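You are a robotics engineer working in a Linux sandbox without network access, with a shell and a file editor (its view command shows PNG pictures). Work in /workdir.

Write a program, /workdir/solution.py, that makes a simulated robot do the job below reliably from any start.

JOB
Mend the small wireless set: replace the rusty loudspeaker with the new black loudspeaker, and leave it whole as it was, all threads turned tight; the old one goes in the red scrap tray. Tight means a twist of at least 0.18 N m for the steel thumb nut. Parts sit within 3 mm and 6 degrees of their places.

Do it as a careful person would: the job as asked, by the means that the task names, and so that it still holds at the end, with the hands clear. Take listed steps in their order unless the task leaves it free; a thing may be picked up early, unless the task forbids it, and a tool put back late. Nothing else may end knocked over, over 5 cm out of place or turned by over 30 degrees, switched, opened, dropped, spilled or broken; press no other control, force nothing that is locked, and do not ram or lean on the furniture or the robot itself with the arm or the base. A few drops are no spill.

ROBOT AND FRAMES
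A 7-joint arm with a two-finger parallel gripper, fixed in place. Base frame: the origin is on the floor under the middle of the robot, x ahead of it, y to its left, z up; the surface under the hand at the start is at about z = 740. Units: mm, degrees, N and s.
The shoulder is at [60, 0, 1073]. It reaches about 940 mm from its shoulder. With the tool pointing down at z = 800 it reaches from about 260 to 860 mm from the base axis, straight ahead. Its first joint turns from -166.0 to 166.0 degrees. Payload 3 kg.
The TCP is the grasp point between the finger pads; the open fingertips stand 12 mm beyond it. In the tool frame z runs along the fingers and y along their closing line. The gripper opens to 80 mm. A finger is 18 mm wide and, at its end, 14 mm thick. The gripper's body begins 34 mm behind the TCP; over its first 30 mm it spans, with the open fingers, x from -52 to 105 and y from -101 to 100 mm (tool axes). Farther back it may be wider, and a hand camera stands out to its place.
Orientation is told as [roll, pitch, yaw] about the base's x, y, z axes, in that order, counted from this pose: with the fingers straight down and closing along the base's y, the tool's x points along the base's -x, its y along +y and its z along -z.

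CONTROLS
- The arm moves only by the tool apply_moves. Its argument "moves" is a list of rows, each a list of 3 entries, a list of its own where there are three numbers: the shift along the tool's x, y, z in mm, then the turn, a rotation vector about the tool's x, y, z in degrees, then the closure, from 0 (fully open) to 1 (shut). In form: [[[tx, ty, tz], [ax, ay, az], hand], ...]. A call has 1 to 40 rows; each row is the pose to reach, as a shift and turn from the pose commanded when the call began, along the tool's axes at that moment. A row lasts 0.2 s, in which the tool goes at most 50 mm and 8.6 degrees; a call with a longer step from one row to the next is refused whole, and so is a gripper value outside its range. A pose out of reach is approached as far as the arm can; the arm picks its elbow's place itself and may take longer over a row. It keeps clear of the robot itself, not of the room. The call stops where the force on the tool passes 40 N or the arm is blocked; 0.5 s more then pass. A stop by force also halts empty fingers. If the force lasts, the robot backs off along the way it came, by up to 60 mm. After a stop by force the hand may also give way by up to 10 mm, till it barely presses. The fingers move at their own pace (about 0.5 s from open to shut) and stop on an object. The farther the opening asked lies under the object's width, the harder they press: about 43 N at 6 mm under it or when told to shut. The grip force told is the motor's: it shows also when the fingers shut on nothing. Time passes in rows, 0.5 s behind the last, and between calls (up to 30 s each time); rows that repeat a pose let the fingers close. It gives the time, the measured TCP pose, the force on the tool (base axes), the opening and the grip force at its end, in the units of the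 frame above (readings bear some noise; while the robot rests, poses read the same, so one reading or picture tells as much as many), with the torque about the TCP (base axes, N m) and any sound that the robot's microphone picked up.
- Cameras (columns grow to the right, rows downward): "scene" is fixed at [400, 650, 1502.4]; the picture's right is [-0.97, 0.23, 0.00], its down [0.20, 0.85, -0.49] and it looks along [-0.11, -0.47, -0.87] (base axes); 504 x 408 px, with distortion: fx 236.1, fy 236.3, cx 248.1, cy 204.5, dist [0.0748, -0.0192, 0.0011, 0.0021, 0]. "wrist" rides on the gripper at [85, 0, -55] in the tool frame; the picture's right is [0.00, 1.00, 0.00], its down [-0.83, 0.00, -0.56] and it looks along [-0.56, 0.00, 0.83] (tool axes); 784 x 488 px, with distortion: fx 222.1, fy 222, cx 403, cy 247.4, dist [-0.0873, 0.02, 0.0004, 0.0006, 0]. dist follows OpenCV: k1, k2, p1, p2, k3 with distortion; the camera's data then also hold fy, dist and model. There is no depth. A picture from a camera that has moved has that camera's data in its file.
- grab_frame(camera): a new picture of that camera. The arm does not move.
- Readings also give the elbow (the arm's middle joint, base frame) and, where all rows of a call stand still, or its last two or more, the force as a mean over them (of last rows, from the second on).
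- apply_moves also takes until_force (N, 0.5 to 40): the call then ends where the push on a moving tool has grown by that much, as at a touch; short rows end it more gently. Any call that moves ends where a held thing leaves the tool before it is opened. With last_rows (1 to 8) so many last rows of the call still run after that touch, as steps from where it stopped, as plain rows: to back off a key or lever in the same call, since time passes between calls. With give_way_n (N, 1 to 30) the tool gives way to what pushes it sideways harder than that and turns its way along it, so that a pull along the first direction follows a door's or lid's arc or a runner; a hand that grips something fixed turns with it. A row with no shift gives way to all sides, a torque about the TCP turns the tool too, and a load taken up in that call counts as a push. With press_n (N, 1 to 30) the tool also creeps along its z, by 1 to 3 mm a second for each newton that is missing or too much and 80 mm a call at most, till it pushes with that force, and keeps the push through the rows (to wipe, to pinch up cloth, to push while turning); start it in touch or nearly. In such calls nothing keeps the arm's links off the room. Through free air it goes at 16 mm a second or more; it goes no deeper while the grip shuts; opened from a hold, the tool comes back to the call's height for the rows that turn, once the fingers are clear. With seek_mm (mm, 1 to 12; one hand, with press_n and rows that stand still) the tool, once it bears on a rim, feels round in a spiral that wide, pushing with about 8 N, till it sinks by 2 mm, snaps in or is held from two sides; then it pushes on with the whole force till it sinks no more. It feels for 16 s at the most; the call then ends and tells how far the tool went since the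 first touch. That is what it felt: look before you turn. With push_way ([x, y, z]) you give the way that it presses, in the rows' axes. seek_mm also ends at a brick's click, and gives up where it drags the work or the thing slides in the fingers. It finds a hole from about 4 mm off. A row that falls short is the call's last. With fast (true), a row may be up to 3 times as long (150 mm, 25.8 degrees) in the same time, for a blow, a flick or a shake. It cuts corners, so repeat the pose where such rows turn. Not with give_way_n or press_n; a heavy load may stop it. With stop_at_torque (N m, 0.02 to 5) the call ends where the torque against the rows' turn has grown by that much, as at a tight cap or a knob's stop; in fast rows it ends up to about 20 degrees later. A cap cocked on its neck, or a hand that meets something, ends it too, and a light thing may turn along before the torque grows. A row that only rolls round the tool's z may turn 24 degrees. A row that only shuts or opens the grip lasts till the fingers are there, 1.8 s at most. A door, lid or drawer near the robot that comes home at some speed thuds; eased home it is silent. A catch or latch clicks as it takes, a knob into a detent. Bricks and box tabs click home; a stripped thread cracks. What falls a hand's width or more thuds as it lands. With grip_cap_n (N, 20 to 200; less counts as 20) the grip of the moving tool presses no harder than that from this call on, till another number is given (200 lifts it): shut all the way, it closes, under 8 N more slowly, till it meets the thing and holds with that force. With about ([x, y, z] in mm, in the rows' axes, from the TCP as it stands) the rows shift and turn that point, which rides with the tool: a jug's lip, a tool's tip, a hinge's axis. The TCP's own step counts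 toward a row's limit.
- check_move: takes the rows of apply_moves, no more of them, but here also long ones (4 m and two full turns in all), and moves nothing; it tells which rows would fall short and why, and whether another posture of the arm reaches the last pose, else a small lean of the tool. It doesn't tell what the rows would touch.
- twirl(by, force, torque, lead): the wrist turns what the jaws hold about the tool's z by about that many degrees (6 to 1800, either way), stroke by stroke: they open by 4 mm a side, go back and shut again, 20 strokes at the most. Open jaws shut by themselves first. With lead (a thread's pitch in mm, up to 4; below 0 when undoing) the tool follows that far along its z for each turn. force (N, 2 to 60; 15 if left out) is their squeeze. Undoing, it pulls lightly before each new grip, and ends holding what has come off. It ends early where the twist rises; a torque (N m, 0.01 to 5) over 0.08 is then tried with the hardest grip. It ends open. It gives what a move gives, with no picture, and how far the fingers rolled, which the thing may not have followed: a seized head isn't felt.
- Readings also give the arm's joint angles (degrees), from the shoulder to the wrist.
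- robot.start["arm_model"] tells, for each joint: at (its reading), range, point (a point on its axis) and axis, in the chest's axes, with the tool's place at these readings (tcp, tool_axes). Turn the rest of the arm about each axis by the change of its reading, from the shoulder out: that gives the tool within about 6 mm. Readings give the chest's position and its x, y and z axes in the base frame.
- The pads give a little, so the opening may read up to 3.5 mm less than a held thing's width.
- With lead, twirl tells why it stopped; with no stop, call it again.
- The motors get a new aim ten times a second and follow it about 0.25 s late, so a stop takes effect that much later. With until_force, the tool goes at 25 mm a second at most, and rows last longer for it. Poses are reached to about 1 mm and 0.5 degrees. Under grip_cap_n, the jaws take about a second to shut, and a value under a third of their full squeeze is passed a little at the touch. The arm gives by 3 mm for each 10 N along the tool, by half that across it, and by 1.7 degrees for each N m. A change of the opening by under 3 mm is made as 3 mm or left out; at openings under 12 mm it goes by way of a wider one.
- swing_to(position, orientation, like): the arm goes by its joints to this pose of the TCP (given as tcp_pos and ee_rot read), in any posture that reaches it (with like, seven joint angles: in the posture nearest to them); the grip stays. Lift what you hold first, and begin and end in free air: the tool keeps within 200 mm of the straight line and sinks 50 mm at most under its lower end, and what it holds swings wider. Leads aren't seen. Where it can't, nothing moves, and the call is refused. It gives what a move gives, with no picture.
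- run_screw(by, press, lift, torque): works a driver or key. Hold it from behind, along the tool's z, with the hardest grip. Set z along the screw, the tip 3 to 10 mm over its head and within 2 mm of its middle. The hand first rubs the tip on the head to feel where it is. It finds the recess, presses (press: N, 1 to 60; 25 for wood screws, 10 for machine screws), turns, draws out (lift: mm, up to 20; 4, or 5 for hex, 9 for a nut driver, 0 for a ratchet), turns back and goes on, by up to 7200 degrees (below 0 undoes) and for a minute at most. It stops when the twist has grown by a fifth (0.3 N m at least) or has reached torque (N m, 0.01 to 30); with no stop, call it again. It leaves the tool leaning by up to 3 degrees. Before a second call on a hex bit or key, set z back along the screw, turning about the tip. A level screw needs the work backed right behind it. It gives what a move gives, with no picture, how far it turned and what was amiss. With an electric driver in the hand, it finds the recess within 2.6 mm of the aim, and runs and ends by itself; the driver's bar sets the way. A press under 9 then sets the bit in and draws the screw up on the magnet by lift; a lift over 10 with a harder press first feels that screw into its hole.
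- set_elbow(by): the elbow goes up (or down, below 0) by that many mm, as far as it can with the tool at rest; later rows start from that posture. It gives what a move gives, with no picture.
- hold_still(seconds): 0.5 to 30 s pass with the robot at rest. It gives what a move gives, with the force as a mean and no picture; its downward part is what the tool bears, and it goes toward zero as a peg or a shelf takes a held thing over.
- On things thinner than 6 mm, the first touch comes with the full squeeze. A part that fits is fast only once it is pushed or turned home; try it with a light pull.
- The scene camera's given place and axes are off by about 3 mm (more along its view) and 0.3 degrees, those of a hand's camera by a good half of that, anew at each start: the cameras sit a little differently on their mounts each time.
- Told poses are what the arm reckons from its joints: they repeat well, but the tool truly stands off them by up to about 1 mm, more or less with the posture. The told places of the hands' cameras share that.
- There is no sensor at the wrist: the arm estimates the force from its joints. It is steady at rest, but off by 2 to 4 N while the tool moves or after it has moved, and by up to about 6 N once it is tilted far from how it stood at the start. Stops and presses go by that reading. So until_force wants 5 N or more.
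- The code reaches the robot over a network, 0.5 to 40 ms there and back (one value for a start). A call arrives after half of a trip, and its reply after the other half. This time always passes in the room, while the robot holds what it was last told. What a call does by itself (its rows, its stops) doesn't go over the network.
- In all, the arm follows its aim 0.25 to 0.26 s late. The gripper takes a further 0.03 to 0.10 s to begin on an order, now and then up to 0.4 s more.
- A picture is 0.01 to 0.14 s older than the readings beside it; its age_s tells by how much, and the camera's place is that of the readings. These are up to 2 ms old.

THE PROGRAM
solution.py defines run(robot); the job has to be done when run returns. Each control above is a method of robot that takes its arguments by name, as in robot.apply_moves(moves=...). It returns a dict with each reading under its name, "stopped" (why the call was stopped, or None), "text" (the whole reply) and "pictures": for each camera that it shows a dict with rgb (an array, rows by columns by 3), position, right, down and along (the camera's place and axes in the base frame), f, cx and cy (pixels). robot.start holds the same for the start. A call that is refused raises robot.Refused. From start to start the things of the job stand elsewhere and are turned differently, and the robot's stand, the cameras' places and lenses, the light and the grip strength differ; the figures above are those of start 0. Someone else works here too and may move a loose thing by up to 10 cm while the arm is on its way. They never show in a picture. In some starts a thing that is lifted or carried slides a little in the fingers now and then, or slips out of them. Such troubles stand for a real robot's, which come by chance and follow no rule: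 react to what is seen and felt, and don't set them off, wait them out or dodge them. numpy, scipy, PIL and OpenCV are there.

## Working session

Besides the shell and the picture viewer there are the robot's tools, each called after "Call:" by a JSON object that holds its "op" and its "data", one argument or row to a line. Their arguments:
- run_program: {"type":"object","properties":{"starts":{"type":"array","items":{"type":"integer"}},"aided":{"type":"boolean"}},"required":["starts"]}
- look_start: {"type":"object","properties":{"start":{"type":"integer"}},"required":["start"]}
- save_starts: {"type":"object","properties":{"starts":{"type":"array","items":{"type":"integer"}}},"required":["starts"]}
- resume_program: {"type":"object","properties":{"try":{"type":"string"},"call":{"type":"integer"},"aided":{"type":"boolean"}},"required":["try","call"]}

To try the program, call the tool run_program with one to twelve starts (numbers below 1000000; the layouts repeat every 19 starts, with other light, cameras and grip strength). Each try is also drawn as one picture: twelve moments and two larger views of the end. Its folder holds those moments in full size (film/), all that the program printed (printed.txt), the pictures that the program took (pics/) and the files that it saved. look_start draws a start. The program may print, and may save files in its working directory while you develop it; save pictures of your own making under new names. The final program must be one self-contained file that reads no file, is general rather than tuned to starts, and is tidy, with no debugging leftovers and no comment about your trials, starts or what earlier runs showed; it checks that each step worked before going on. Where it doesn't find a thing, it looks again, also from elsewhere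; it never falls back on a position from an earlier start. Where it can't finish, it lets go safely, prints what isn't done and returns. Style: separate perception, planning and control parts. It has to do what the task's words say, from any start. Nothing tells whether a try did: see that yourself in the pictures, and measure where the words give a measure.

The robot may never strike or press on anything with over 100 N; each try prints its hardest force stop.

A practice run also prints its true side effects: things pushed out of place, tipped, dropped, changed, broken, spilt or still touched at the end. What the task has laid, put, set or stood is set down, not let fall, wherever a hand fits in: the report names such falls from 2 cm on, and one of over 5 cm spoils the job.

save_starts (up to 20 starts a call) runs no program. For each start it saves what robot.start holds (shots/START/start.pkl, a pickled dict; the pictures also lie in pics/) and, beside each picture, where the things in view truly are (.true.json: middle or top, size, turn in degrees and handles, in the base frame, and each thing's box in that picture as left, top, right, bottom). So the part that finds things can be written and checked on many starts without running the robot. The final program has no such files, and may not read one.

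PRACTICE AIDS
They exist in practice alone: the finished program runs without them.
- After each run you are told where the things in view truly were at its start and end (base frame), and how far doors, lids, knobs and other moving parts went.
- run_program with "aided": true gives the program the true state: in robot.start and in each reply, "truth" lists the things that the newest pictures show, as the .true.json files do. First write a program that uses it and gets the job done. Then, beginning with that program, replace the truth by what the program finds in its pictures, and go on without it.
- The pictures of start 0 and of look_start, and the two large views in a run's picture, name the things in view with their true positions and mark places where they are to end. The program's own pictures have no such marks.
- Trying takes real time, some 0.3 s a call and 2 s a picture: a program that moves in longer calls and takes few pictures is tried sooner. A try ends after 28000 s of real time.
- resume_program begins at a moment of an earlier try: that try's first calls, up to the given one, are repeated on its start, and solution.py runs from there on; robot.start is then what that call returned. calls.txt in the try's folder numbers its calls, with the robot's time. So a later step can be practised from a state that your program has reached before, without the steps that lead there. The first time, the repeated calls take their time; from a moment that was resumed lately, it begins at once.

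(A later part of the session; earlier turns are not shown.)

```bash
cd /workdir && cat src/a_geometry.py src/b_shapes.py src/z_dev.py
```

```text
"""Replace the loudspeaker of the small wireless set.

The set is taken apart (two thumb nuts, back cover, shelf, two clamps), the
parts are parked on free table, the loudspeakers are swapped and everything is
put back in reverse order.  Units are mm, degrees and N; poses are 4 x 4
matrices in the base frame.

Sections: geometry, shapes, the scene, perception, planning, control, the job.
"""
from functools import cached_property, lru_cache
from itertools import product

import cv2
import numpy as np
from scipy.spatial import ConvexHull
from scipy.spatial.transform import Rotation


# =============================================================================
# Geometry
# =============================================================================

UP = np.array([0.0, 0.0, 1.0])
FINGERS_DOWN = np.diag([-1.0, 1.0, -1.0, 1.0])


def frame(position=(0, 0, 0), yaw=0.0, pitch=0.0, roll=0.0):
    pose = np.eye(4)
    pose[:3, :3] = Rotation.from_euler("xyz", [roll, pitch, yaw], degrees=True).as_matrix()
    pose[:3, 3] = position
    return pose


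def tool_frame(position, yaw, pitch=0.0, roll=0.0):
    return frame(position, yaw, pitch, roll) @ FINGERS_DOWN


def inverse(pose):
    result = np.eye(4)
    result[:3, :3] = pose[:3, :3].T
    result[:3, 3] = -pose[:3, :3].T @ pose[:3, 3]
    return result


def carry(pose, points):
    """Points given in the frame `pose`, expressed in its parent frame."""
    return np.asarray(points, float) @ pose[:3, :3].T + pose[:3, 3]


def shifted(pose, offset):
    result = pose.copy()
    result[:3, 3] += offset
    return result


def raised(pose, height):
    return shifted(pose, UP * height)


def motion(twist):
    """The pose reached by a shift and a rotation vector."""
    pose = np.eye(4)
    pose[:3, :3] = Rotation.from_rotvec(twist[3:], degrees=True).as_matrix()
    pose[:3, 3] = twist[:3]
    return pose


def moved(pose, twist, pivot):
    """The pose after a motion told in the frame `pivot`."""
    return pivot @ motion(twist) @ inverse(pivot) @ pose


def turned(pose, angle):
    """The pose turned about the vertical through its origin."""
    return moved(pose, (0, 0, 0, 0, 0, angle), frame(pose[:3, 3]))


def leaning(tool, angle):
    """The tool pose with its pitch raised by the angle."""
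    return tool @ motion((0, 0, 0, 0, angle, 0))


def twist_of(pose):
    return np.r_[pose[:3, 3], Rotation.from_matrix(pose[:3, :3]).as_rotvec(degrees=True)]


def wrap(angle, period=360.0):
    return (angle + period / 2) % period - period / 2


def heading(vector):
    return float(np.degrees(np.arctan2(vector[1], vector[0])))


def direction(angle):
    return np.array([np.cos(np.radians(angle)), np.sin(np.radians(angle)), 0.0])


def yaw_of(pose):
    return heading(pose[:3, 0])


def tool_angles(pose):
    """Yaw, pitch and roll of a tool pose."""
    return Rotation.from_matrix((pose @ FINGERS_DOWN)[:3, :3]).as_euler("xyz", degrees=True)[::-1]


def tilt_of(pose):
    return float(np.degrees(np.arccos(np.clip(pose[2, 2], -1, 1))))


def gap(first, second):
    """Horizontal distance between two poses."""
    return float(np.linalg.norm(first[:2, 3] - second[:2, 3]))


def ramp(value, zero, one):
    return np.clip((value - zero) / (one - zero), 0, 1)


def unit(vectors):
    return vectors / np.maximum(np.linalg.norm(vectors, axis=-1, keepdims=True), 1e-9)


class Solid:
    """A convex body."""

    def __init__(self, points):
        points = np.asarray(points, float)
        hull = ConvexHull(points)
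        self.corners = points[hull.vertices]
        self.planes = np.unique(hull.equations.round(4), axis=0)

    @classmethod
    def box(cls, xs, ys, zs):
        return cls([(x, y, z) for x in xs for y in ys for z in zs])

    @classmethod
    def round(cls, *levels, at=(0, 0)):
        """A body of revolution through the (radius, z) pairs."""
        return cls([radius * direction(angle) + (*at, z)
                    for radius, z in levels for angle in range(0, 360, 18)])

    def distance(self, points):
        """A lower bound of the distance to each point, negative inside."""
        return (points @ self.planes[:, :3].T + self.planes[:, 3]).max(axis=-1)

    def hides(self, eye, points, grow):
        """Whether the body, grown by `grow`, stands between the eye and each point."""
        near = self.planes[:, :3] @ eye + self.planes[:, 3] - grow
        far = points @ self.planes[:, :3].T + self.planes[:, 3] - grow
        cut = near / np.where(near == far, 1e-9, near - far)
        enter = np.where((near > 0) & (far <= 0), cut, 0).max(axis=1)
        leave = np.where((near <= 0) & (far > 0), cut, 1).min(axis=1)
        return (enter < leave) & ~((near > 0) & (far > 0)).any(axis=1)


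# =============================================================================
# Shapes: the parts of the set and the hand
# =============================================================================

TABLE = 740.0                # height of the bench top
STUD_U = 72.0                # the two studs stand at +-STUD_U along the cabinet
THREAD = 6.0                 # a nut comes off after rising this far, one mm a turn
SLOT_PITCH = 15.0            # of the slots in the back cover
STUD_TOP, RIM_TOP, TRAY_FLOOR = 116.0, 101.0, 4.0      # these and the seats are heights over the table
SEATS = {"speaker": 10.0, "clamp": 14.0, "shelf": 62.0, "cover": 96.0, "nut": 100.0}


class Shape:
    """A thing's solids, the edges that show in a picture and spots of known colour.

    The origin is in the middle of its foot.  `inside` tells whether the inside of
    an outline is brighter (+1) or darker (-1) than the outside; 0 is unknown.
    """

    def __init__(self, name, symmetry=360.0, tilts=(0,)):
        self.name = name
        self.tilts = tilts              # the attitudes in which it can come to rest
        self.symmetry = symmetry        # turn after which it looks the same; 0 if round
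        self.solids = []
        self.edges = np.empty((0, 10))  # point, tangent, way to the brighter side, spacing
        self.flanks = []                # side outlines of round bodies: foot, top, radius
        self.spots = []                 # colour name, point

    def line(self, start, end, inside=0, spacing=4.0):
        start, end = np.array(start, float), np.array(end, float)
        length = np.linalg.norm(end - start)
        count = max(1, round(length / spacing))
        tangent = (end - start) / length
        rows = [np.r_[start + (end - start) * (k + 0.5) / count, tangent,
                      inside * np.cross(UP, tangent), length / count] for k in range(count)]
        self.edges = np.vstack([self.edges, rows])

    def ring(self, radius, z, at=(0, 0), inside=0, arc=(0, 360)):
        sweep = arc[1] - arc[0]
        count = max(2, round(np.clip(radius * 2.5, 20, 80) * sweep / 360))
        angles = arc[0] + sweep * (np.arange(count) + 0.5) / count
        rows = [np.r_[radius * direction(a) + (*at, z), direction(a + 90), -inside * direction(a),
                      radius * np.radians(sweep) / count] for a in angles]
        self.edges = np.vstack([self.edges, rows])

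    def rectangle(self, half_x, half_y, z, at=(0, 0), inside=0, margin=1.5, spacing=4.0):
        """The four sides, ending `margin` short of the corners."""
        corners = np.array([(half_x, -half_y, z), (half_x, half_y, z),
                            (-half_x, half_y, z), (-half_x, -half_y, z)]) + (*at, 0)
        for start, end in zip(corners, np.roll(corners, -1, axis=0)):
            inset = unit(end - start) * margin
            self.line(start + inset, end - inset, inside, spacing)

    def cylinder(self, radius, foot, top, at=(0, 0), flanks=True):
        self.solids.append(Solid.round((radius, foot), (radius, top), at=at))
        if flanks:
            self.flanks.append((np.array([*at, foot]), np.array([*at, top]), radius))

    def paint(self, colour, points):
        self.spots += [(colour, np.array(point, float)) for point in points]

    def outline(self, eye):
        """The edge rows that the thing itself does not hide from the eye."""
        rows = [self.edges]
        for foot, top, radius in self.flanks:
            length = np.linalg.norm(top - foot)
            axis = (top - foot) / length
            toward = (eye - foot) - axis * ((eye - foot) @ axis)
            share = radius / np.linalg.norm(toward)
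            if share < 0.8:
                toward = unit(toward)
                count = max(2, round(length / 2.5))
                for side in (-1, 1):
                    out = share * toward + side * np.sqrt(1 - share ** 2) * np.cross(axis, toward)
                    rows.append([np.r_[foot + axis * along + radius * out, axis, 0, 0, 0, length / count]
                                 for along in np.linspace(1, length - 1, count)])
        rows = np.vstack(rows)
        return rows[~self.hides(eye, rows[:, :3], -0.3)]

    def hides(self, eye, points, grow):
        hidden = np.zeros(len(points), bool)
        for solid in self.solids:
            hidden |= solid.hides(eye, points, grow)
        return hidden

    def distance(self, points):
        return np.min([solid.distance(points) for solid in self.solids], axis=0)

    @cached_property
    def corners(self):
        return np.vstack([solid.corners for solid in self.solids])

    @cached_property
    def cloud(self):
        """Points that fill the solids, for collision tests."""
        points = [self.corners]
        for solid in self.solids:
            axes = [np.linspace(low, high, max(3, int((high - low) / 8) + 2))
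                    for low, high in zip(solid.corners.min(axis=0), solid.corners.max(axis=0))]
            lattice = np.stack(np.meshgrid(*axes), axis=-1).reshape(-1, 3)
            points.append(lattice[np.abs(solid.distance(lattice) + 4) < 4.1])
        return np.vstack(points)

    @cached_property
    def extent(self):
        return float(np.linalg.norm(self.corners, axis=1).max())

    def resting(self, tilt):
        """The pose in which it lies on a level surface at height 0, tipped by `tilt`."""
        pose = frame(pitch=tilt)
        return raised(pose, -carry(pose, self.corners)[:, 2].min())


def around(radius, z, count=8):
    return [radius * direction(360 * k / count) + UP * z for k in range(count)]


def grid(xs, ys, z):
    return [(x, y, z) for x in xs for y in ys]


def cabinet_shape(closed):
    """The cabinet; the inner edge of its rim shows clearly only while the cover is off."""
    shape = Shape("cabinet", symmetry=180)
    outer_u, outer_v, corner, inner_u, inner_v = 124.5, 89.5, 18.5, 115.0, 80.0
    shape.rectangle(outer_u, outer_v, RIM_TOP, margin=corner, spacing=5)
    if not closed:
        shape.rectangle(inner_u, inner_v, RIM_TOP, margin=4, spacing=5)
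    for side in (-1, 1):
        shape.solids += [Solid.box((side * inner_u, side * outer_u), (-inner_v, inner_v), (0, RIM_TOP)),
                         Solid.box((-inner_u, inner_u), (side * inner_v, side * outer_v), (0, RIM_TOP))]
        shape.cylinder(3.0, 10, STUD_TOP, at=(side * STUD_U, 0), flanks=False)
    for angle in (0, 90, 180, 270):
        sign = np.sign(direction(angle + 45)[:2])
        shape.ring(corner, RIM_TOP, at=sign * (outer_u - corner, outer_v - corner), arc=(angle, angle + 90))
        shape.solids.append(Solid.box(sign[0] * np.array([104, 115]), sign[1] * np.array([69, 80]), (10, 96)))
    return shape


def cover_shape():
    shape = Shape("cover", symmetry=180)
    shape.solids.append(Solid.box((-113.5, 113.5), (-78.5, 78.5), (0, 4)))
    shape.cylinder(11.0, 4, 23, flanks=False)
    for u in np.arange(-6, 7) * SLOT_PITCH:
        for v in (-48, 48):
            shape.rectangle(2.5, 18, 4, at=(u, v), inside=-1, margin=1.5, spacing=8)
    return shape


def nut_shape():
    shape = Shape("nut", symmetry=0, tilts=(0, 48, 90, 180))
    shape.cylinder(13.0, 6, 15)
    shape.cylinder(7.5, 0, 6, flanks=False)
    for radius, z in ((13.0, 15), (13.0, 6), (7.5, 0), (3.2, 0), (3.2, 15)):
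        shape.ring(radius, z)
    shape.paint("grey", around(8, 15) + around(5.5, 0))
    return shape


def clamp_shape():
    shape = Shape("clamp", symmetry=0, tilts=(0, 104))
    shape.cylinder(19.0, 0, 4, flanks=False)
    shape.cylinder(8.0, 4, 48)
    for radius, z in ((19.0, 4), (19.0, 0), (8.0, 48), (3.5, 0), (3.5, 48)):
        shape.ring(radius, z)
    shape.paint("grey", around(14, 4) + around(14, 0) + around(6, 48, 4) + around(8, 20, 6) + around(8, 36, 6))
    return shape


def shelf_shape():
    """The plate with its handle, the battery pack, the module and two spacers."""
    shape = Shape("shelf")
    plate = 5.6
    shape.solids += [Solid.box((-92, 92), (-64, 64), (0, plate)),
                     Solid.box((-28, 28), (-5, 5), (plate, 30)),
                     Solid.box((-40, 40), (-63, -23), (plate, 24)),
                     Solid.box((-33, 33), (24, 61), (plate, 22))]
    shape.rectangle(92, 63.9, plate)
    for side in (-1, 1):
        at = (side * STUD_U, 0)
        shape.cylinder(8.5, plate, 33.9, at=at)
        shape.ring(8.5, 33.9, at=at)
        shape.ring(8.5, plate, at=at, inside=-1)
        shape.ring(3.8, 33.9, at=at, inside=-1)
    shape.paint("blue", grid((-28, -14, 0, 14, 28), (-52, -34), 24))
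    shape.paint("red", grid((-22, -11, 0, 11, 22), (34, 51), 22))
    return shape


def speaker_shape(colour):
    shape = Shape("speaker", symmetry=0)
    shape.cylinder(60.0, 0, 4, flanks=False)
    shape.solids.append(Solid.round((50, 4), (22, 30)))
    shape.cylinder(26.0, 30, 48, flanks=False)
    shape.ring(60.0, 4)
    shape.ring(26.0, 48)
    shape.ring(18.0, 48, inside=1)
    shape.paint(colour, around(56, 4, 12) + around(22, 48))
    return shape


def tray_shape():
    shape = Shape("tray", symmetry=90)
    for side in (-1, 1):
        shape.solids += [Solid.box((side * 75, side * 78), (-75, 75), (0, 28.5)),
                         Solid.box((-75, 75), (side * 75, side * 78), (0, 28.5))]
    for z in (0, 28.5):
        shape.rectangle(78, 78, z, margin=14)
    shape.paint("red", grid((-66, -33, 0, 33, 66), (-66, 66), TRAY_FLOOR) + grid((-66, 66), (-33, 0, 33), TRAY_FLOOR))
    return shape


@lru_cache(maxsize=None)
def hand_shape(width):
    """The hand in the tool frame, with the fingers `width` apart."""
    shape = Shape("hand")
    fingertip = ((9, 0, 14.5, 12), (9, 0, 14.5, -6))
    finger = ((9, 3, 15, -6), (12, 10, 26.5, -24), (12, 0, 26.5, -34))
    palm = ((16, 95, -33.6), (18.3, 99, -37), (19.5, 103, -44), (31.6, 103, -100))
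    for side in (-1, 1):
        for levels in (fingertip, finger):
            shape.solids.append(Solid([(x, side * (width / 2 + y), z) for half, inner, outer, z in levels
                                       for x in (-half, half) for y in (inner, outer)]))
    shape.solids += [Solid([(i * x, j * y, z) for x, y, z in palm for i in (-1, 1) for j in (-1, 1)]),
                     Solid.box((-52, -20), (-17, 17), (-83, -44))]
    return shape


def camera_shape():
    """The hand camera and the wrist in the tool frame; neither shows in the camera's pictures."""
    shape = Shape("camera")
    shape.solids += [Solid([(x, y, z) for x, z in ((90, -47), (70, -60), (107, -70), (89, -82)) for y in (-17, 17)]),
                     Solid([(x, y, z) for x, z in ((20, -92), (20, -106), (80, -62), (80, -76)) for y in (-7, 7)]),
                     Solid.round((48, -100), (50, -150)),
                     Solid.round((50, -150), (80, -180), (80, -280))]
    return shape


CABINET, CLOSED_CABINET = cabinet_shape(closed=False), cabinet_shape(closed=True)
COVER, NUT, CLAMP, SHELF = cover_shape(), nut_shape(), clamp_shape(), shelf_shape()
OLD_SPEAKER, NEW_SPEAKER = speaker_shape("rust"), speaker_shape("grey")
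TRAY, CAMERA = tray_shape(), camera_shape()


# =============================================================================
# The scene: what is where
# =============================================================================

class Trouble(Exception):
    """A step has not worked."""


class Dropped(Trouble):
    """The held part has left the fingers."""


class Part:
    """A loose thing.  `seat` is its proper pose in the cabinet's frame."""

    def __init__(self, name, shape, pose, seat=None):
        self.name, self.shape, self.pose, self.seat = name, shape, pose, seat
        self.kind = shape.name
        self.seated = seat is not None
        self.astray = False       # it was let go or has fallen, and may lie in any way
        self.in_hand = None       # its pose in the tool frame while it is held
        self.grip = None          # how it was last taken

    @property
    def toppled(self):
        return len(self.shape.tilts) > 1 and tilt_of(self.pose) > 20


class Scene:
    def __init__(self):
        self.parts = []
        self.cabinet = self.cover = self.tray = self.bench = None

    @property
    def held(self):
        return next((part for part in self.parts if part.in_hand is not None), None)

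    def add(self, name, shape, pose):
        self.parts.append(Part(name, shape, pose))
        return self.parts[-1]

    def add_seated(self, name, shape, along=0.0):
        seat = frame((along, 0, SEATS[shape.name]))
        self.parts.append(Part(name, shape, self.cabinet.pose @ seat, seat))
        return self.parts[-1]

    def seat_of(self, part):
        return self.cabinet.pose @ part.seat

    def place_cabinet(self, pose):
        """Set the cabinet's pose; what sits in it goes along."""
        self.cabinet.pose = frame((*pose[:2, 3], TABLE), yaw_of(pose))
        for part in self.parts:
            if part.seated:
                part.pose = self.seat_of(part)

    def over_cabinet(self, pose):
        return bool(np.all(np.abs(carry(inverse(self.cabinet.pose), pose[:3, 3])[:2]) < (124, 89)))

    def in_tray(self, speaker):
        offset = carry(inverse(self.tray.pose), speaker.pose[:3, 3])
        return np.abs(offset[:2]).max() < 19 and offset[2] < TRAY_FLOOR + 5 and tilt_of(speaker.pose) < 6

    def things(self, *skipped):
        """(shape, pose) of all that lies about."""
        return [(part.shape, part.pose) for part in self.parts if part not in skipped and part.in_hand is None]




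# ---- development logging
import pickle, time, traceback
np.set_printoptions(suppress=True, precision=2, linewidth=220)
TRUE={'nut':'steel thumb nut','cover':'midget back cover','shelf':'plywood shelf','clamp':'white speaker clamp','speaker':'loudspeaker','tray':'red scrap tray','cabinet':'midget radio cabinet'}
class Tap:
    def __init__(s,r): s.r=r; s.start=r.start; s.Refused=r.Refused; s.n=s.k=0; s.pics=[]; s.last=r.start; s.f=open('calls.log','w'); s.g=open('steps.log','w'); s.job=None; s.truth=[]
    def __getattr__(s,name):
        def call(**kw):
            rep=getattr(s.r,name)(**kw); s.n+=1; s.last={**s.last,**rep}; rep0=rep; rep=s.last; s.truth=rep.get('truth',[])
            o={k:v for k,v in kw.items() if k not in('moves','like','camera','position','orientation')}
            s.f.write(f"{s.n} {name[:5]} {len(kw.get('moves',()))} {o} t{rep['t']} {rep['tcp_pos']} {rep['ee_rot']} F{rep['wrist_force']} T{rep['wrist_torque']} w{rep['grip_width']} J{np.round(rep['joint angles']).astype(int).tolist()} {(rep['stopped'] or '')[:90]}\n"); s.f.flush()
            if name=='grab_frame':
                m={k:v for k,v in rep.items() if k!='pictures'}; m['pictures']={'wrist':{k:v for k,v in rep['pictures']['wrist'].items() if k!='rgb'}}; j=s.job
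                m.update(n=s.n,mount=j.lookout.camera.mount,bench=j.tracker.palette.bench if j.tracker.palette else None,parts=[(p.name,p.pose,p.in_hand,p.seated,p.astray,p.seat) for p in j.scene.parts])
                s.pics.append(m)
            return rep0
        return call
    def say(s,*a):
        line=f"[{s.n} t{s.last['t']:.0f} p{len(s.pics)-1}] "+' '.join(map(str,a)); s.g.write(line+'\n'); s.g.flush(); s.f.write('   # '+' '.join(map(str,a))+'\n')
        if str(a[0]).startswith('!'):
            s.k+=1
            if s.k<8 or a[0][:2]=='!E': print(line[:130])
    def err(s,part,pose):
        c=carry(pose,(0,0,(part.shape.corners[:,2].max())/2))
        if part.kind=='cabinet': T=[t for t in s.truth if t['name']==TRUE['cabinet']]
        else: T=[t for t in s.truth if TRUE[part.kind] in t['name'] and 'centre' in t and 'goal' not in t['name']]
        if not T: return ''
        t=min(T,key=lambda t:np.linalg.norm(c-t['centre'])); tc=np.array(t['centre'])
        if part.kind=='cabinet': tc=tc+7*direction(t['yaw']+90)
        return f"err{np.round(c-tc,1)} dyaw{wrap(yaw_of(pose)-t['yaw'],part.shape.symmetry or 360) if part.shape.symmetry or part.kind=='speaker' else 0:.1f} tilt{tilt_of(pose):.1f}/{t['tilt']}"
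real_run=run
def run(robot):
    tap=Tap(robot); R=[]
    def hook(cls,name,after=None,before=None):
        f=getattr(cls,name)
        def g(self,*a,**k):
            if before: before(self,*a)
            r=f(self,*a,**k)
            if after: after(r,self,*a)
            return r
        setattr(cls,name,g)
    hook(Job,'__init__',lambda r,j,*a:setattr(tap,'job',j))
    hook(Finder,'refine',lambda r,*a:R.append(r.rating))
    def top():
        v=f"{max(R):.2f}/{len(R)}" if R else ''; R.clear(); return v
    clr=lambda *a:R.clear()
    cab=lambda t:(t.scene.cabinet.pose[:2,3],round(yaw_of(t.scene.cabinet.pose),2),tap.err(t.scene.cabinet,t.scene.cabinet.pose)[:22])
    hook(Tracker,'_spot_loose',lambda r,t,p,*a:tap.say(' loose',p.name,r,top(),p.pose[:3,3],tap.err(p,p.pose)),clr)
    hook(Tracker,'on_seat',lambda r,t,p,*a:tap.say(' seat',p.name,r,top(),twist_of(inverse(t.scene.seat_of(p))@p.pose),tap.err(p,p.pose)),clr)
    hook(Tracker,'spot_cabinet',lambda r,t,*a:tap.say('  cab',r,top(),*cab(t)),clr)
    hook(Tracker,'follow_cabinet',lambda r,t,*a:tap.say('  cab+',top(),*cab(t)),clr)
    H={}
    def held(r,t,v):
        p=t.scene.held; d=twist_of(inverse(H[0])@p.in_hand)
        tap.say('!slid' if np.abs(d).max()>3 else ' held',p.name,top(),p.in_hand[:3,3],'d',d.round(1),'w',tap.job.arm.width,tap.err(p,v.tool@p.in_hand))
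    hook(Tracker,'measure_held',held,lambda t,v:(R.clear(),H.update({0:t.scene.held.in_hand})))
    hook(Lookout,'_scan',lambda r,j,v,sh,*a:tap.say(' scan',sh.name,top(),len(v),r[:3,3],round(yaw_of(r),1)),clr)
    hook(WristCamera,'calibrate',lambda r,c,*a:tap.say(' calib',round(r.rating,2),twist_of(inverse(c.told_mount)@c.mount),r.pose[:3,3]))
    N=[0]
    hook(Arm,'settle',lambda r,a,t,*x:(N.__setitem__(0,N[0]+1),tap.say(' settle',a.pose[:3,3]-t[:3,3])))
    hook(Handler,'_thread',lambda r,h,*a:N[0]>1 and tap.say('!probes',h.scene.held.name,N[0]),lambda *a:N.__setitem__(0,0))
    hook(Arm,'shut',lambda r,a,*x:r or tap.say('!shut missed',a.width))
    hook(Handler,'_tighten',lambda r,a,*x:tap.say(' tighten',r))
    hook(Handler,'_reach_for',lambda r,h,p,t:r or tap.say('!reach again',p.name,p.pose[:3,3].round()))
    hook(BenchMap,'__init__',lambda r,b,*a:pickle.dump({k:v for k,v in b.__dict__.items() if k!='points'},open('bench.pkl','wb')))
    for c,ns in((Job,('put_aside','fit','scrap','fasten','regroup','inspect')),(Handler,('take','park','insert','screw_down','lay_in_tray')),(Lookout,('search',))):
        for n in ns: hook(c,n,None,lambda j,*a,n=n:tap.say(n.upper(),a[0].name if a and hasattr(a[0],'name') else ''))
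    hook(Handler,'_lower',lambda r,h,p:tap.say(' lower' if r else '!lower',r,p.spot[:3,3],'tilt',round(tilt_of(p.attitude)),'dz',round(h.arm.pose[2,3]-p.tool(h.scene.held)[2,3],1)))
    def trouble(self,*a): Exception.__init__(self,*a); tap.say('!TROUBLE',*a,tap.last['tcp_pos'])
    Trouble.__init__=trouble
    t0=time.process_time()
    try: main(Job(tap),tap) if 'main' in globals() else real_run(tap)
    except Exception: tap.say('!EXCEPTION'); print(traceback.format_exc()[-500:])
    tap.say('!END cpu',round(time.process_time()-t0)); cam=tap.job.lookout.camera
    pickle.dump(dict(start={k:v for k,v in robot.start.items() if k!='pictures'},told=cam.told_mount,mount=cam.mount,pics=tap.pics),open('meta.pkl','wb'))
```

```bash
cd /workdir && sed -n 1,300p src/c_vision.py
```

```text
# =============================================================================
# Perception
# =============================================================================

class Lens:
    """A pinhole camera with OpenCV's distortion."""

    def __init__(self, picture):
        self.focus = np.array([picture["f"], picture.get("fy", picture["f"])], float)
        self.centre = np.array([picture["cx"], picture["cy"]], float)
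        self.distortion = np.array(picture.get("dist", np.zeros(5)), float)
        self.size = np.array(picture["rgb"].shape[1::-1])

    def project(self, points):
        """Pixels of points in the camera's frame; those behind it land far outside."""
        flat = points[..., :2] / np.maximum(points[..., 2:], 1e-3)
        x, y = np.moveaxis(np.clip(flat, -4, 4), -1, 0)
        k1, k2, p1, p2, k3 = self.distortion
        square = x * x + y * y
        scale = 1 + square * (k1 + square * (k2 + square * k3))
        bent = np.stack([x * scale + 2 * p1 * x * y + p2 * (square + 2 * x * x),
                         y * scale + 2 * p2 * x * y + p1 * (square + 2 * y * y)], axis=-1)
        return np.where(points[..., 2:] > 1, bent * self.focus + self.centre, -1e4)

    def rays(self, pixels):
        flat = cv2.undistortPoints(((pixels - self.centre) / self.focus).reshape(-1, 1, 2), np.eye(3), self.distortion)
        return np.concatenate([flat, np.ones_like(flat[..., :1])], axis=-1).reshape(*pixels.shape[:-1], 3)

    def shows(self, pixels, border=4):
        return np.all((pixels > border) & (pixels < self.size - 1 - border), axis=-1)


def camera_pose(picture):
    pose = np.eye(4)
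    axes = np.array([picture["right"], picture["down"], picture["along"]], float).T
    pose[:3, :3] = Rotation.from_matrix(axes).as_matrix()
    pose[:3, 3] = picture["position"]
    return pose


class View:
    """One picture, the camera's pose and the things known to stand in its way."""

    def __init__(self, picture, camera, tool=None, blockers=()):
        self.image = np.asarray(picture["rgb"], np.float32)
        self.lens = Lens(picture)
        self.camera = camera
        self.tool = tool
        self.blockers = list(blockers)      # (shape, pose) pairs

    @property
    def eye(self):
        return self.camera[:3, 3]

    def project(self, points):
        return self.lens.project(carry(inverse(self.camera), points))

    def sample(self, pixels):
        pixels = pixels.astype(np.float32)
        return cv2.remap(self.image, pixels[..., 0], pixels[..., 1], cv2.INTER_LINEAR,
                         borderMode=cv2.BORDER_REPLICATE)

    def shows(self, points):
        """Whether each point lies in the picture and beside the hand's outline."""
        pixels = self.project(points)
        column, row = np.moveaxis(np.clip(pixels, 0, self.lens.size - 1).astype(int) // 4, -1, 0)
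        return self.lens.shows(pixels) & self._clear[row, column]

    @cached_property
    def _clear(self):
        pixels = np.stack(np.meshgrid(*(np.arange(2, size + 4, 4.0) for size in self.lens.size)), axis=-1)
        far = carry(self.camera, self.lens.rays(pixels).reshape(-1, 3) * 300)
        hidden = self._hidden(far, self.blockers, 2.0).reshape(pixels.shape[:2])
        return cv2.dilate(hidden.astype(np.uint8), np.ones((3, 3))) == 0

    def _hidden(self, points, things, grow):
        hidden = np.zeros(len(points), bool)
        for shape, pose in things:
            local = inverse(pose)
            hidden |= shape.hides(carry(local, self.eye), carry(local, points), grow)
        return hidden

    def sees(self, points, others=(), grow=1.2):
        """Whether each point lies in the picture with nothing in front of it."""
        seen = self.lens.shows(self.project(points))
        seen[seen] = ~self._hidden(points[seen], (*self.blockers, *others), grow)
        return seen


class Trace:
    """A shape's edge points in one view, paired with the picture's nearest edges."""

    def __init__(self, view, shape, pose, reach, others):
        rows = shape.outline(carry(inverse(pose), view.eye))
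        seen = view.sees(carry(pose, rows[:, :3]), others)
        self.shown = rows[seen, 9].sum() / max(rows[:, 9].sum(), 1.0)
        rows = rows[seen]
        self.points = rows[:, :3]
        pixels = view.project(carry(pose, self.points))
        ahead = view.project(carry(pose, self.points + rows[:, 3:6] * 0.2)) - pixels
        brighter = view.project(carry(pose, self.points + rows[:, 6:9] * 0.2)) - pixels
        self.weight = np.minimum(np.linalg.norm(ahead, axis=1) / 0.2 * rows[:, 9], 6.0)
        along = unit(ahead)
        self.normals = along[:, ::-1] * (1, -1)
        self.found = pixels
        self.contrast = np.zeros(len(rows))
        if len(rows):
            self._match(view, pixels, along, np.sign((brighter * self.normals).sum(axis=1)), reach)

    def _match(self, view, pixels, along, polarity, reach):
        steps = np.arange(-reach - 1.5, reach + 1.6, 0.5)
        across = pixels[:, None] + self.normals[:, None] * steps[:, None]
        profile = np.mean([view.sample(across + along[:, None] * k) for k in (-2, -1, 0, 1, 2)], axis=0)
        slope = (profile[:, 3:] + profile[:, 2:-1] - profile[:, 1:-2] - profile[:, :-3]) / 2
        steps = steps[:-3] + 0.75
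        steep = np.linalg.norm(slope, axis=2) * (slope.sum(axis=2) * polarity[:, None] >= 0)
        before, middle, after = steep[:, :-2], steep[:, 1:-1], steep[:, 2:]
        level = np.linalg.norm(profile[:, 2:-3], axis=2) + 30
        contrast = middle / level * ((middle >= before) & (middle > after))
        best = np.argmax(np.sqrt(contrast) * np.exp(-0.5 * (steps[1:-1] / reach) ** 2), axis=1)
        pick = np.arange(len(pixels)), best
        bend = np.minimum(before[pick] - 2 * middle[pick] + after[pick], -1e-6)
        offset = steps[1:-1][best] + np.clip(0.25 * (before[pick] - after[pick]) / bend, -0.25, 0.25)
        self.found = pixels + self.normals * offset[:, None]
        self.contrast = contrast[pick]

    @property
    def trust(self):
        return ramp(self.contrast, 0.012, 0.052)

    def misses(self, lens, to_camera):
        """Pixels by which each edge point misses its edge in the picture."""
        return ((lens.project(carry(to_camera, self.points)) - self.found) * self.normals).sum(axis=1)


def align(views, shape, place, spread, others=(), reaches=(6, 4, 2.5, 1.5, 1.5), start=None):
    """Fit parameters so that the shape's edges meet those in the pictures.

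    `place(parameters, view)` gives the shape's pose.  `spread` is how far each
    parameter may be from zero (0 fixes it).  Returns the parameters, the share of
    the visible outline that was found, and the share of the outline that is visible.
    """
    spread = np.asarray(spread, float)
    free = np.flatnonzero(spread)
    values = np.zeros(len(spread)) if start is None else np.array(start, float)
    for reach in reaches:
        traces = [Trace(view, shape, place(values, view), reach, others) for view in views]
        weight = np.concatenate([trace.weight for trace in traces])
        trust = np.concatenate([trace.trust for trace in traces])

        def misses(parameters):
            return np.concatenate([trace.misses(view.lens, inverse(view.camera) @ place(parameters, view))
                                   for trace, view in zip(traces, views)])

        if weight.sum() < 10:
            return values, 0.0, 0.0
        miss = misses(values)
        slopes = np.array([(misses(values + 0.01 * np.eye(len(values))[k]) - miss) / 0.01 for k in free]).T
        step = np.zeros(len(free))
        for _ in range(4):
            rest = miss + slopes @ step
            pull = 0.4 * weight * trust / (1 + (rest / (0.3 * reach)) ** 2)
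            step = -np.linalg.solve(slopes.T * pull @ slopes + np.diag(spread[free] ** -2),
                                    slopes.T @ (pull * miss) + values[free] / spread[free] ** 2)
        values[free] += step
    support = weight * trust * np.exp(-0.5 * ((miss + slopes @ step) / 0.7) ** 2)
    return values, float(support.sum() / weight.sum()), max(trace.shown for trace in traces)


class Palette:
    """Colour classes, judged against the colour of the bench."""

    def __init__(self, bench_colours):
        self.bench = np.median(self.chroma(bench_colours), axis=0)

    @staticmethod
    def chroma(colours):
        logs = np.log(colours + 8.0)
        return logs[..., ::2] - logs[..., 1:2]

    def likeness(self, name, colours):
        red, blue = np.moveaxis(self.chroma(colours) - self.bench, -1, 0)
        return {"grey": lambda: ramp(blue, 0.10, 0.19) * ramp(blue, 0.7, 0.55) * ramp(red, -0.4, -0.32) * ramp(red, 0.15, 0.05),
                "red": lambda: ramp(red, 0.4, 0.65) * ramp(blue, -0.15, 0.0),
                "rust": lambda: ramp(red, 0.1, 0.3),
                "blue": lambda: ramp(blue, 0.5, 0.7),
                "green": lambda: ramp(red, -0.2, -0.3) * ramp(blue, 0.36, 0.28),
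                "bench": lambda: ramp(blue, 0.21, 0.16) * ramp(red, -0.2, -0.14) * ramp(red, 0.28, 0.2)}[name]()

    def agreement(self, views, shape, pose, others):
        """How well the shape's coloured spots are met, from 0 to 1."""
        marks = []
        points = np.array([point for _, point in shape.spots])
        for view in views:
            seen = view.sees(carry(pose, points), others) & ~shape.hides(carry(inverse(pose), view.eye), points, -0.5)
            pixels = view.project(carry(pose, points))[:, None] + np.array(grid((-1, 0, 1), (-1, 0, 1), 0))[:, :2]
            colours = view.sample(pixels).mean(axis=1)
            marks += [self.likeness(name, colours[k]) for k, (name, _) in enumerate(shape.spots) if seen[k]]
        return float(np.mean(marks)) if marks else 0.5


class Sighting:
    """A pose found for a thing, and a rating from 0 to 1 of how well the pictures bear it out."""

    def __init__(self, pose, rating):
        self.pose, self.rating = pose, rating


def best_of(sightings):
    return max(sightings, key=lambda sighting: sighting.rating, default=Sighting(None, 0.0))


class Finder:
    """Looks for one shape in some views."""

    LEVEL_STEP = 8.0
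    ARM_ERROR = np.array([0, 0, 0.4, 0.08, 0.08, 0])      # by how much the arm may misjudge height and tilt

    def __init__(self, views, shape, palette=None, others=()):
        self.views, self.shape, self.palette, self.others = views, shape, palette, others

    def refine(self, pose, spread=None, pivot=None, reaches=(6, 4, 2.5, 1.5, 1.5)):
        """Fit the pose; unless told otherwise the thing may slide and turn on its level."""
        if spread is None:
            spread = (10, 10, 0, 0, 0, 10 if self.shape.symmetry or tilt_of(pose) % 179 > 5 else 0)
        pivot = frame(pose[:3, 3]) if pivot is None else pivot
        twist, support, shown = align(self.views, self.shape, lambda values, _: moved(pose, values, pivot),
                                      np.maximum(spread, self.ARM_ERROR), self.others, reaches)
        pose = moved(pose, twist * (np.asarray(spread) > 0), pivot)
        rating = support * ramp(shown, 0.0, 0.3)
        if self.shape.spots and self.palette:
            rating *= 0.3 + 0.7 * ramp(self.palette.agreement(self.views, self.shape, pose, self.others), 0.1, 0.7)
        return Sighting(pose, float(rating))

    def askew(self, pose):
        """Fit the pose of a thing that need not lie level."""
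        spread = (10, 10, 10, 8, 8, 10 if self.shape.symmetry else 0)
        return self.refine(pose, spread, reaches=(12, 9, 6, 4, 2.5, 1.5, 1.5))

    def search(self, pose, radius, turn=0.0):
        """The best sightings, first the best, within `radius` and `turn` of the pose."""
        cell = float(np.clip(self.shape.extent / 55, 1.0, 2.5))
        step = min(np.degrees(2.5 * cell / self.shape.extent) * (3 if self.shape.extent < 60 else 1), 15)
        count = int(np.ceil(turn / step))
        poses = [turned(pose, angle) for angle in np.linspace(-turn, turn, 2 * count + 1)]
        guesses = [pose] + [guess for view in self.views for guess in self._sweep(view, poses, radius, cell)]
        return sorted((self.refine(guess) for guess in guesses), key=lambda sighting: -sighting.rating)

    def _sweep(self, view, poses, radius, cell, count=4):
        """Slide each pose over its level and return the places where edges and colours agree best."""
        centre = poses[0][:3, 3] * (1, 1, 0)
        reach, size = int(radius / cell), int(self.shape.extent / cell) + 12
        axis = np.arange(-reach - size, reach + size + 1) * cell
        ground = np.stack([*np.meshgrid(axis, axis), np.zeros((len(axis), len(axis)))], axis=-1) + centre
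        layer = lru_cache(maxsize=None)(lambda level, kind: self._layer(view, ground + UP * level, kind))
        scores = np.zeros((len(poses), 2 * reach + 1, 2 * reach + 1), np.float32)
        for score, pose in zip(scores, poses):
            for kind, points, values in self._features(view, pose):
                levels = np.round(points[:, 2] / self.LEVEL_STEP) * self.LEVEL_STEP
                rays = points - view.eye
                flat = points + rays * ((levels - points[:, 2]) / rays[:, 2])[:, None]
                cells = np.clip(np.round((flat - centre)[:, :2] / cell).astype(int) + size, 0, 2 * size)
                for level in np.unique(levels):
                    mine = levels == level
                    template = np.zeros((2 * size + 1, 2 * size + 1, values.shape[1]), np.float32)
                    np.add.at(template, (cells[mine, 1], cells[mine, 0]), values[mine])
                    score += cv2.matchTemplate(layer(level, kind), template, cv2.TM_CCORR)
        best, which = scores.max(axis=0), scores.argmax(axis=0)
        guesses = []
        for _ in range(count):
            row, column = np.unravel_index(best.argmax(), best.shape)
            guesses.append(shifted(poses[which[row, column]], ((column - reach) * cell, (row - reach) * cell, 0)))
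            cv2.circle(best, (int(column), int(row)), 4, -9.0, -1)
        return guesses

    def _features(self, view, pose):
        """What a sweep compares: edge directions, edge signs and colours, each with its weight."""
        eye = carry(inverse(pose), view.eye)
        rows = self.shape.outline(eye)
        points = carry(pose, rows[:, :3])
        rays = points - view.eye
        tangent, brighter = (rows[:, k:k + 3] @ pose[:3, :3].T for k in (3, 6))
        tangent, brighter = ((way - rays * way[:, 2:] / rays[:, 2:])[:, :2] for way in (tangent, brighter))
        weight = np.minimum(np.linalg.norm(tangent, axis=1), 1) * rows[:, 9]
        x, y = unit(tangent).T
        sign = np.sign(y * brighter[:, 0] - x * brighter[:, 1])
        values = np.c_[(y * y - x * x) * (sign == 0), -2 * x * y * (sign == 0), y * sign, -x * sign]
        yield "edges", points, values * (weight / weight.sum())[:, None]
        if self.shape.spots and self.palette:
            spots = [(name, point) for name, point in self.shape.spots]
            points = np.array([point for _, point in spots])
            seen = ~self.shape.hides(eye, points, -0.5)
            for colour in {name for name, _ in spots}:
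                mine = seen & [name == colour for name, _ in spots]
                yield colour, carry(pose, points[mine]), np.full((mine.sum(), 1), 0.5 / max(seen.sum(), 1))

    def _layer(self, view, points, kind):
        """The picture laid out on a level plane, as edge directions or as likeness to a colour."""
        colours = cv2.GaussianBlur(view.sample(view.project(points)), (0, 0), 0.8)
        shown = view.shows(points).astype(np.float32)
```

```bash
cd /workdir && sed -n 301,570p src/c_vision.py
```

```text
        if kind != "edges":
            return (self.palette.likeness(kind, colours) * shown).astype(np.float32)
        logs = np.log(colours + 15)
        x, y = (cv2.Sobel(logs, cv2.CV_32F, k, 1 - k) / 8 for k in (1, 0))
        parts = [(x * x - y * y).mean(axis=2), (2 * x * y).mean(axis=2), x.mean(axis=2), y.mean(axis=2),
                 (x * x + y * y).mean(axis=2)]
        first, second, along_x, along_y, energy = (cv2.GaussianBlur(part, (0, 0), 0.8) for part in parts)
        energy = energy + 0.035 ** 2
        return np.dstack([first / energy, second / energy, along_x / np.sqrt(energy),
                          along_y / np.sqrt(energy)]) * shown[..., None]


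class WristCamera:
    """Turns the robot's replies into views and knows where the camera really sits on the hand."""

    def __init__(self, start):
        told = camera_pose(start["pictures"]["wrist"])
        self.told_mount = inverse(tool_frame(start["tcp_pos"], *start["ee_rot"][::-1])) @ told
        self.mount = self.told_mount

    def view(self, picture, finger_width):
        tool = camera_pose(picture) @ inverse(self.told_mount)
        return View(picture, tool @ self.mount, tool, [(hand_shape(round(finger_width)), tool)])

    def calibrate(self, views, shape, pose):
        """Correct the mount from views of one thing at rest; returns the thing's sighting."""
        pivot = frame(pose[:3, 3])

        def place(values, view):
            return moved(moved(pose, values[:6], pivot), values[6:], view.camera)

        spread = (10, 10, 0.3, 0.02, 0.02, 5, 3, 3, 4, 0.3, 0.3, 0.3)
        values, support, _ = align(views, shape, place, spread, reaches=(8, 6, 4, 2.5, 1.5, 1.5))
        self.mount = self.mount @ inverse(motion(values[6:]))
        for view in views:
            view.camera = view.tool @ self.mount
        return Sighting(moved(pose, values[:6], pivot), support)


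def read_label(view, pose):
    """A loudspeaker's pose, turned as the two lines of writing on its label run; the upper line is the longer."""
    x, y = np.meshgrid(*[np.arange(-18, 18.01, 0.25)] * 2)
    if not view.sees(carry(pose, around(13, 48))).all():
        return Sighting(pose, 0.0)
    grey = view.sample(view.project(carry(pose, np.dstack([x, y, np.full_like(x, 48)])))).mean(axis=2)
    grey = cv2.GaussianBlur(grey, (0, 0), 2)
    paper = cv2.morphologyEx(grey, cv2.MORPH_CLOSE, cv2.getStructuringElement(cv2.MORPH_ELLIPSE, (27, 27)))
    ink = ((1 - grey / (paper + 1)) * ramp(np.hypot(x, y), 16, 15)).astype(np.float32)
    lines = sum(np.exp(-0.5 * ((y - row) / 1.4) ** 2) * ramp(np.abs(x), half + 1.5, half - 1.5)
                for row, half in ((4, 12.5), (-5, 7.5)))[8:-8, 8:-8].astype(np.float32)

    def match(angle):
        upright = cv2.warpAffine(ink, cv2.getRotationMatrix2D((72, 72), float(angle), 1), ink.shape)
        return cv2.matchTemplate(upright, lines, cv2.TM_CCOEFF_NORMED).max()

    rough = max(range(0, 360, 4), key=match)
    angle = max(rough + np.arange(-4, 4.1, 0.5), key=match)
    return Sighting(pose @ frame(yaw=angle), float(match(angle)))


class BenchMap:
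    """Where the bench is bare, and where unknown things stand on it."""

    CELL = 5.0
    AXIS = np.arange(-1000, 1000, CELL)

    def __init__(self, views, palette, known):
        self.points = np.stack(np.broadcast_arrays(*np.meshgrid(self.AXIS, self.AXIS), TABLE), axis=-1)
        seen, plain, tan = (np.zeros(self.points.shape[:2]) for _ in range(3))
        for view in views:
            near = view.shows(self.points) & (np.linalg.norm(self.points - view.eye, axis=-1) < 800)
            near[near] = view.sees(self.points[near], known, grow=10)
            colours = cv2.GaussianBlur(view.sample(view.project(self.points)), (0, 0), 0.7)
            bench = palette.likeness("bench", colours)
            seen += near
            tan += near * (bench > 0.5)
            plain += near * (bench + palette.likeness("green", colours) > 0.5)
        footprints = np.zeros(seen.shape, bool)
        for shape, pose in known:
            footprints |= self.footprint(shape, pose, 14)
        on_top = self._behind_front_edge(np.where(seen > 0, 2 * plain / np.maximum(seen, 1) - 1, 0))
        kernel = np.ones((2, 2), np.uint8)
        taken = (seen > 0) & (plain <= 0.5 * seen) & ~footprints
        taken = cv2.morphologyEx(taken.astype(np.uint8), cv2.MORPH_OPEN, kernel) > 0
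        self.bare = on_top & ~taken & (footprints | (seen > 0))
        self.mat = self.bare & (tan <= 0.5 * seen) & ~footprints
        cluttered = taken & (cv2.erode(on_top.astype(np.uint8), np.ones((7, 7))) > 0)
        self.clutter = np.vstack([self.points[cluttered][::2] + UP * height for height in (15, 45, 75, 105)])

    def _behind_front_edge(self, plainness):
        """The side of the straight line, next to the robot, where floor gives way to bench."""
        near = (plainness != 0) & (np.linalg.norm(self.points[..., :2], axis=-1) < 800)
        points, marks = self.points[near], plainness[near]
        edges = np.arange(100, 700, self.CELL)
        best = (-np.inf, 0, 0)
        for angle in np.arange(-90, 90, 0.5):
            sums = np.histogram(points @ direction(angle), bins=edges, weights=marks)[0]
            steps = np.convolve(sums, [1] * 6 + [-1] * 6, "same")
            best = max(best, (steps.max(), angle, edges[steps.argmax()]))
        _, self.facing, self.front = best
        return self.points @ direction(self.facing) > self.front + self.CELL

    def holds(self, pose):
        """Whether the pose is over the bench."""
        return pose[:3, 3] @ direction(self.facing) > self.front - 10

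    def footprint(self, shape, pose, margin=0.0):
        mask = np.zeros(self.points.shape[:2], np.uint8)
        corners = (carry(pose, shape.corners)[:, :2] - self.AXIS[0]) / self.CELL
        hull = cv2.convexHull(np.round(corners).astype(np.int32))
        cv2.fillConvexPoly(mask, hull, 1)
        cv2.polylines(mask, [hull], True, 1, max(1, round(2 * margin / self.CELL)))
        return mask > 0


class Tracker:
    """Brings the scene up to date from views."""

    SURE, LIKELY = 0.62, 0.45       # ratings at which a sighting is taken at once, or for want of a better one
    LEGIBLE = 0.8

    def __init__(self, scene):
        self.scene = scene
        self.palette = None

    def finder(self, views, part):
        scene = self.scene
        held = scene.held
        if held not in (None, part):
            for view in views:
                view.blockers[1:] = [(held.shape, view.tool @ held.in_hand)]
        if part is scene.cabinet:
            return Finder(views, CLOSED_CABINET if scene.cover.seated else CABINET)
        return Finder(views, part.shape, self.palette, scene.things(part))

    def learn_colours(self, views):
        """Take the bench's colour from round the cabinet."""
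        scene = self.scene
        border = carry(scene.cabinet.pose, [point for radius in (170, 190, 210) for point in around(radius, 0, 60)])
        self.palette = Palette(np.vstack([view.sample(view.project(border)[None])[0][view.sees(border, scene.things())]
                                          for view in views]))

    def spot_cabinet(self, view):
        """Update the cabinet's pose, if it shows; while the cover is on, its slots lead the search."""
        scene = self.scene
        known, rim = scene.cabinet.pose, self.finder([view], scene.cabinet)

        def search(radius, turn):
            if not scene.cover.seated:
                return rim.search(known, radius, turn)
            covers = self.finder([view], scene.cover).search(scene.seat_of(scene.cover), radius, turn)
            rims = [rim.refine(cover.pose @ inverse(scene.cover.seat), (1, 1, 0, 0, 0, 0.5), reaches=(3, 2, 1.5))
                    for cover in covers]
            return [Sighting(edge.pose, (cover.rating + edge.rating) / 2) for cover, edge in zip(covers, rims)]

        def merit(sighting):
            return sighting.rating - 0.08 * (gap(sighting.pose, known) > 4)

        best = max(search(25, 3), key=merit)
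        if merit(best) < 0.72:
            best = max([best] + search(140, 45), key=merit)
        if merit(best) >= self.SURE:
            scene.place_cabinet(best.pose)
        return merit(best) >= self.SURE

    def follow_cabinet(self, view):
        """Follow the small shifts that the cabinet makes when it is worked on."""
        cabinet = self.scene.cabinet
        sighting = self.finder([view], cabinet).refine(cabinet.pose, (0.5, 0.5, 0, 0, 0, 0.2), reaches=(4, 2.5, 1.5))
        if sighting.rating >= self.LIKELY:
            self.scene.place_cabinet(sighting.pose)

    def on_seat(self, part, view):
        """Whether the part shows on its seat; a nut may stand anywhere on its thread."""
        seat, finder = self.scene.seat_of(part), self.finder([view], part)
        if part.kind == "nut":
            sighting = best_of(finder.refine(raised(seat, rise), (0.7, 0.7, 3, 0, 0, 0)) for rise in (0, 3, THREAD))
        else:
            rock = 0 if part.kind == "clamp" else 1.5
            lift, turn = (0, 0) if part.kind == "speaker" else (1.5, 1 if part.shape.symmetry else 0)
            sighting = finder.refine(seat, (1.5, 1.5, lift, rock, rock, turn))
        offset = twist_of(inverse(seat) @ sighting.pose)
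        travel = THREAD if part.kind == "nut" else 0.0
        rocks = 5.5 if part.kind == "shelf" else 2.5
        if (sighting.rating < (self.SURE if part.astray else self.LIKELY) or np.hypot(*offset[:2]) > 2.7
                or not -2.5 < offset[2] < travel + 2.5 or np.linalg.norm(offset[3:]) > rocks):
            return False
        part.pose, part.seated, part.astray = sighting.pose, True, False
        return True

    def spot(self, part, view, radius=130):
        """Update a part's pose, if it shows in the view."""
        if part.seated:
            cabinet_shows = self.spot_cabinet(view)
            found = self.on_seat(part, view) or cabinet_shows
        else:
            found = part.astray and self._may_be_seated(part) and self.on_seat(part, view)
            found = found or self._spot_loose(part, view, radius)
        if found and part.kind == "speaker":
            part.pose = self._by_label(part.pose, view)
        return found

    def _may_be_seated(self, part):
        return part.seat is not None and gap(part.pose, self.scene.seat_of(part)) < 200

    def _spot_loose(self, part, view, radius):
        finder = self.finder([view], part)
        lying = part.shape.symmetry or part.toppled
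        best = best_of(sighting for sighting in finder.search(part.pose, 20, 10 if lying else 0)
                       if self._plausible(part, sighting.pose))
        if part.astray or best.rating < self.SURE:
            best = best_of([best, *self._search_round(part, finder, radius)])
        if best.rating >= self.LIKELY:
            part.pose = best.pose
        return best.rating >= self.LIKELY

    def _search_round(self, part, finder, radius):
        """Sightings of a part in all the ways it can lie near where it was last known to be."""
        shape = part.shape
        floors = [0.0]
        if part.astray and gap(part.pose, self.scene.cabinet.pose) < radius + 150:
            floors += {"nut": [SEATS["nut"]], "clamp": [SEATS["speaker"]], "speaker": [SEATS["speaker"] + 3],
                       "shelf": [SEATS["shelf"] + 10, STUD_TOP], "cover": [RIM_TOP, STUD_TOP]}[part.kind]
        for floor in floors:
            for tilt in shape.tilts:
                guess = frame((*part.pose[:2, 3], TABLE + floor), yaw_of(part.pose)) @ shape.resting(tilt)
                found = finder.search(guess, radius, 180 if tilt % 180 else shape.symmetry / 2)
                if part.astray and len(shape.tilts) == 1:
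                    loose = best_of(finder.askew(sighting.pose) for sighting in found[:3])
                    found.append(Sighting(loose.pose, loose.rating - 0.08))
                yield from (sighting for sighting in found if self._plausible(part, sighting.pose))

    def _plausible(self, part, pose):
        """A part lies on the bench or the cabinet, and not inside something else."""
        scene = self.scene
        low = carry(pose, part.shape.corners)[:, 2].min() - TABLE
        if low < -4 or not scene.bench.holds(pose) or scene.over_cabinet(pose) != (low > 7):
            return False
        return not any(other.shape is part.shape and np.linalg.norm(pose[:3, 3] - other.pose[:3, 3]) < 18
                       for other in scene.parts if other is not part)

    def _by_label(self, pose, view):
        sighting = read_label(view, pose)
        return sighting.pose if sighting.rating > self.LEGIBLE else pose

    def measure_held(self, view):
        """Update where the held part sits between the fingers; tells whether it has stayed as it was."""
        part = self.scene.held
        before = part.in_hand
        finder = Finder([view], part.shape, self.palette, [(CABINET, self.scene.cabinet.pose)])
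        pose = view.tool @ part.in_hand
        pads = frame(carry(view.tool, (0, 0, 6)), tool_angles(view.tool)[0])
        turn = {"cover": 8, "shelf": 0.5}.get(part.kind, 0)
        best = finder.refine(pose, (2, 0.5, 0.4, 0.3, 0.7, turn), pads)
        if best.rating < 0.75:
            starts = [moved(pose, (0, 0, -slide, 0, tip, 0), pads) for slide in (0, 4, 8) for tip in (0, -8, 8)]
            starts += [shifted(pose, pads[:3, 0] * slide) for slide in (-6, 6)]
            if part.kind == "cover":
                starts += [turned(raised(pose, -slide), angle) for slide in (0, 5) for angle in (-8, -4, 4, 8)]
            loose = best_of(finder.refine(start, (4, 0.5, 4, 0.5, 5, turn), pads, (9, 6, 4, 2.5, 1.5, 1.5))
                            for start in starts)
            if loose.rating > best.rating + 0.06:
                best = loose
        if best.rating >= 0.35:
            pose = self._by_label(best.pose, view) if part.kind == "speaker" else best.pose
            part.in_hand = inverse(view.tool) @ pose
        return bool(np.abs(twist_of(inverse(before) @ part.in_hand)).max() < 4)
```

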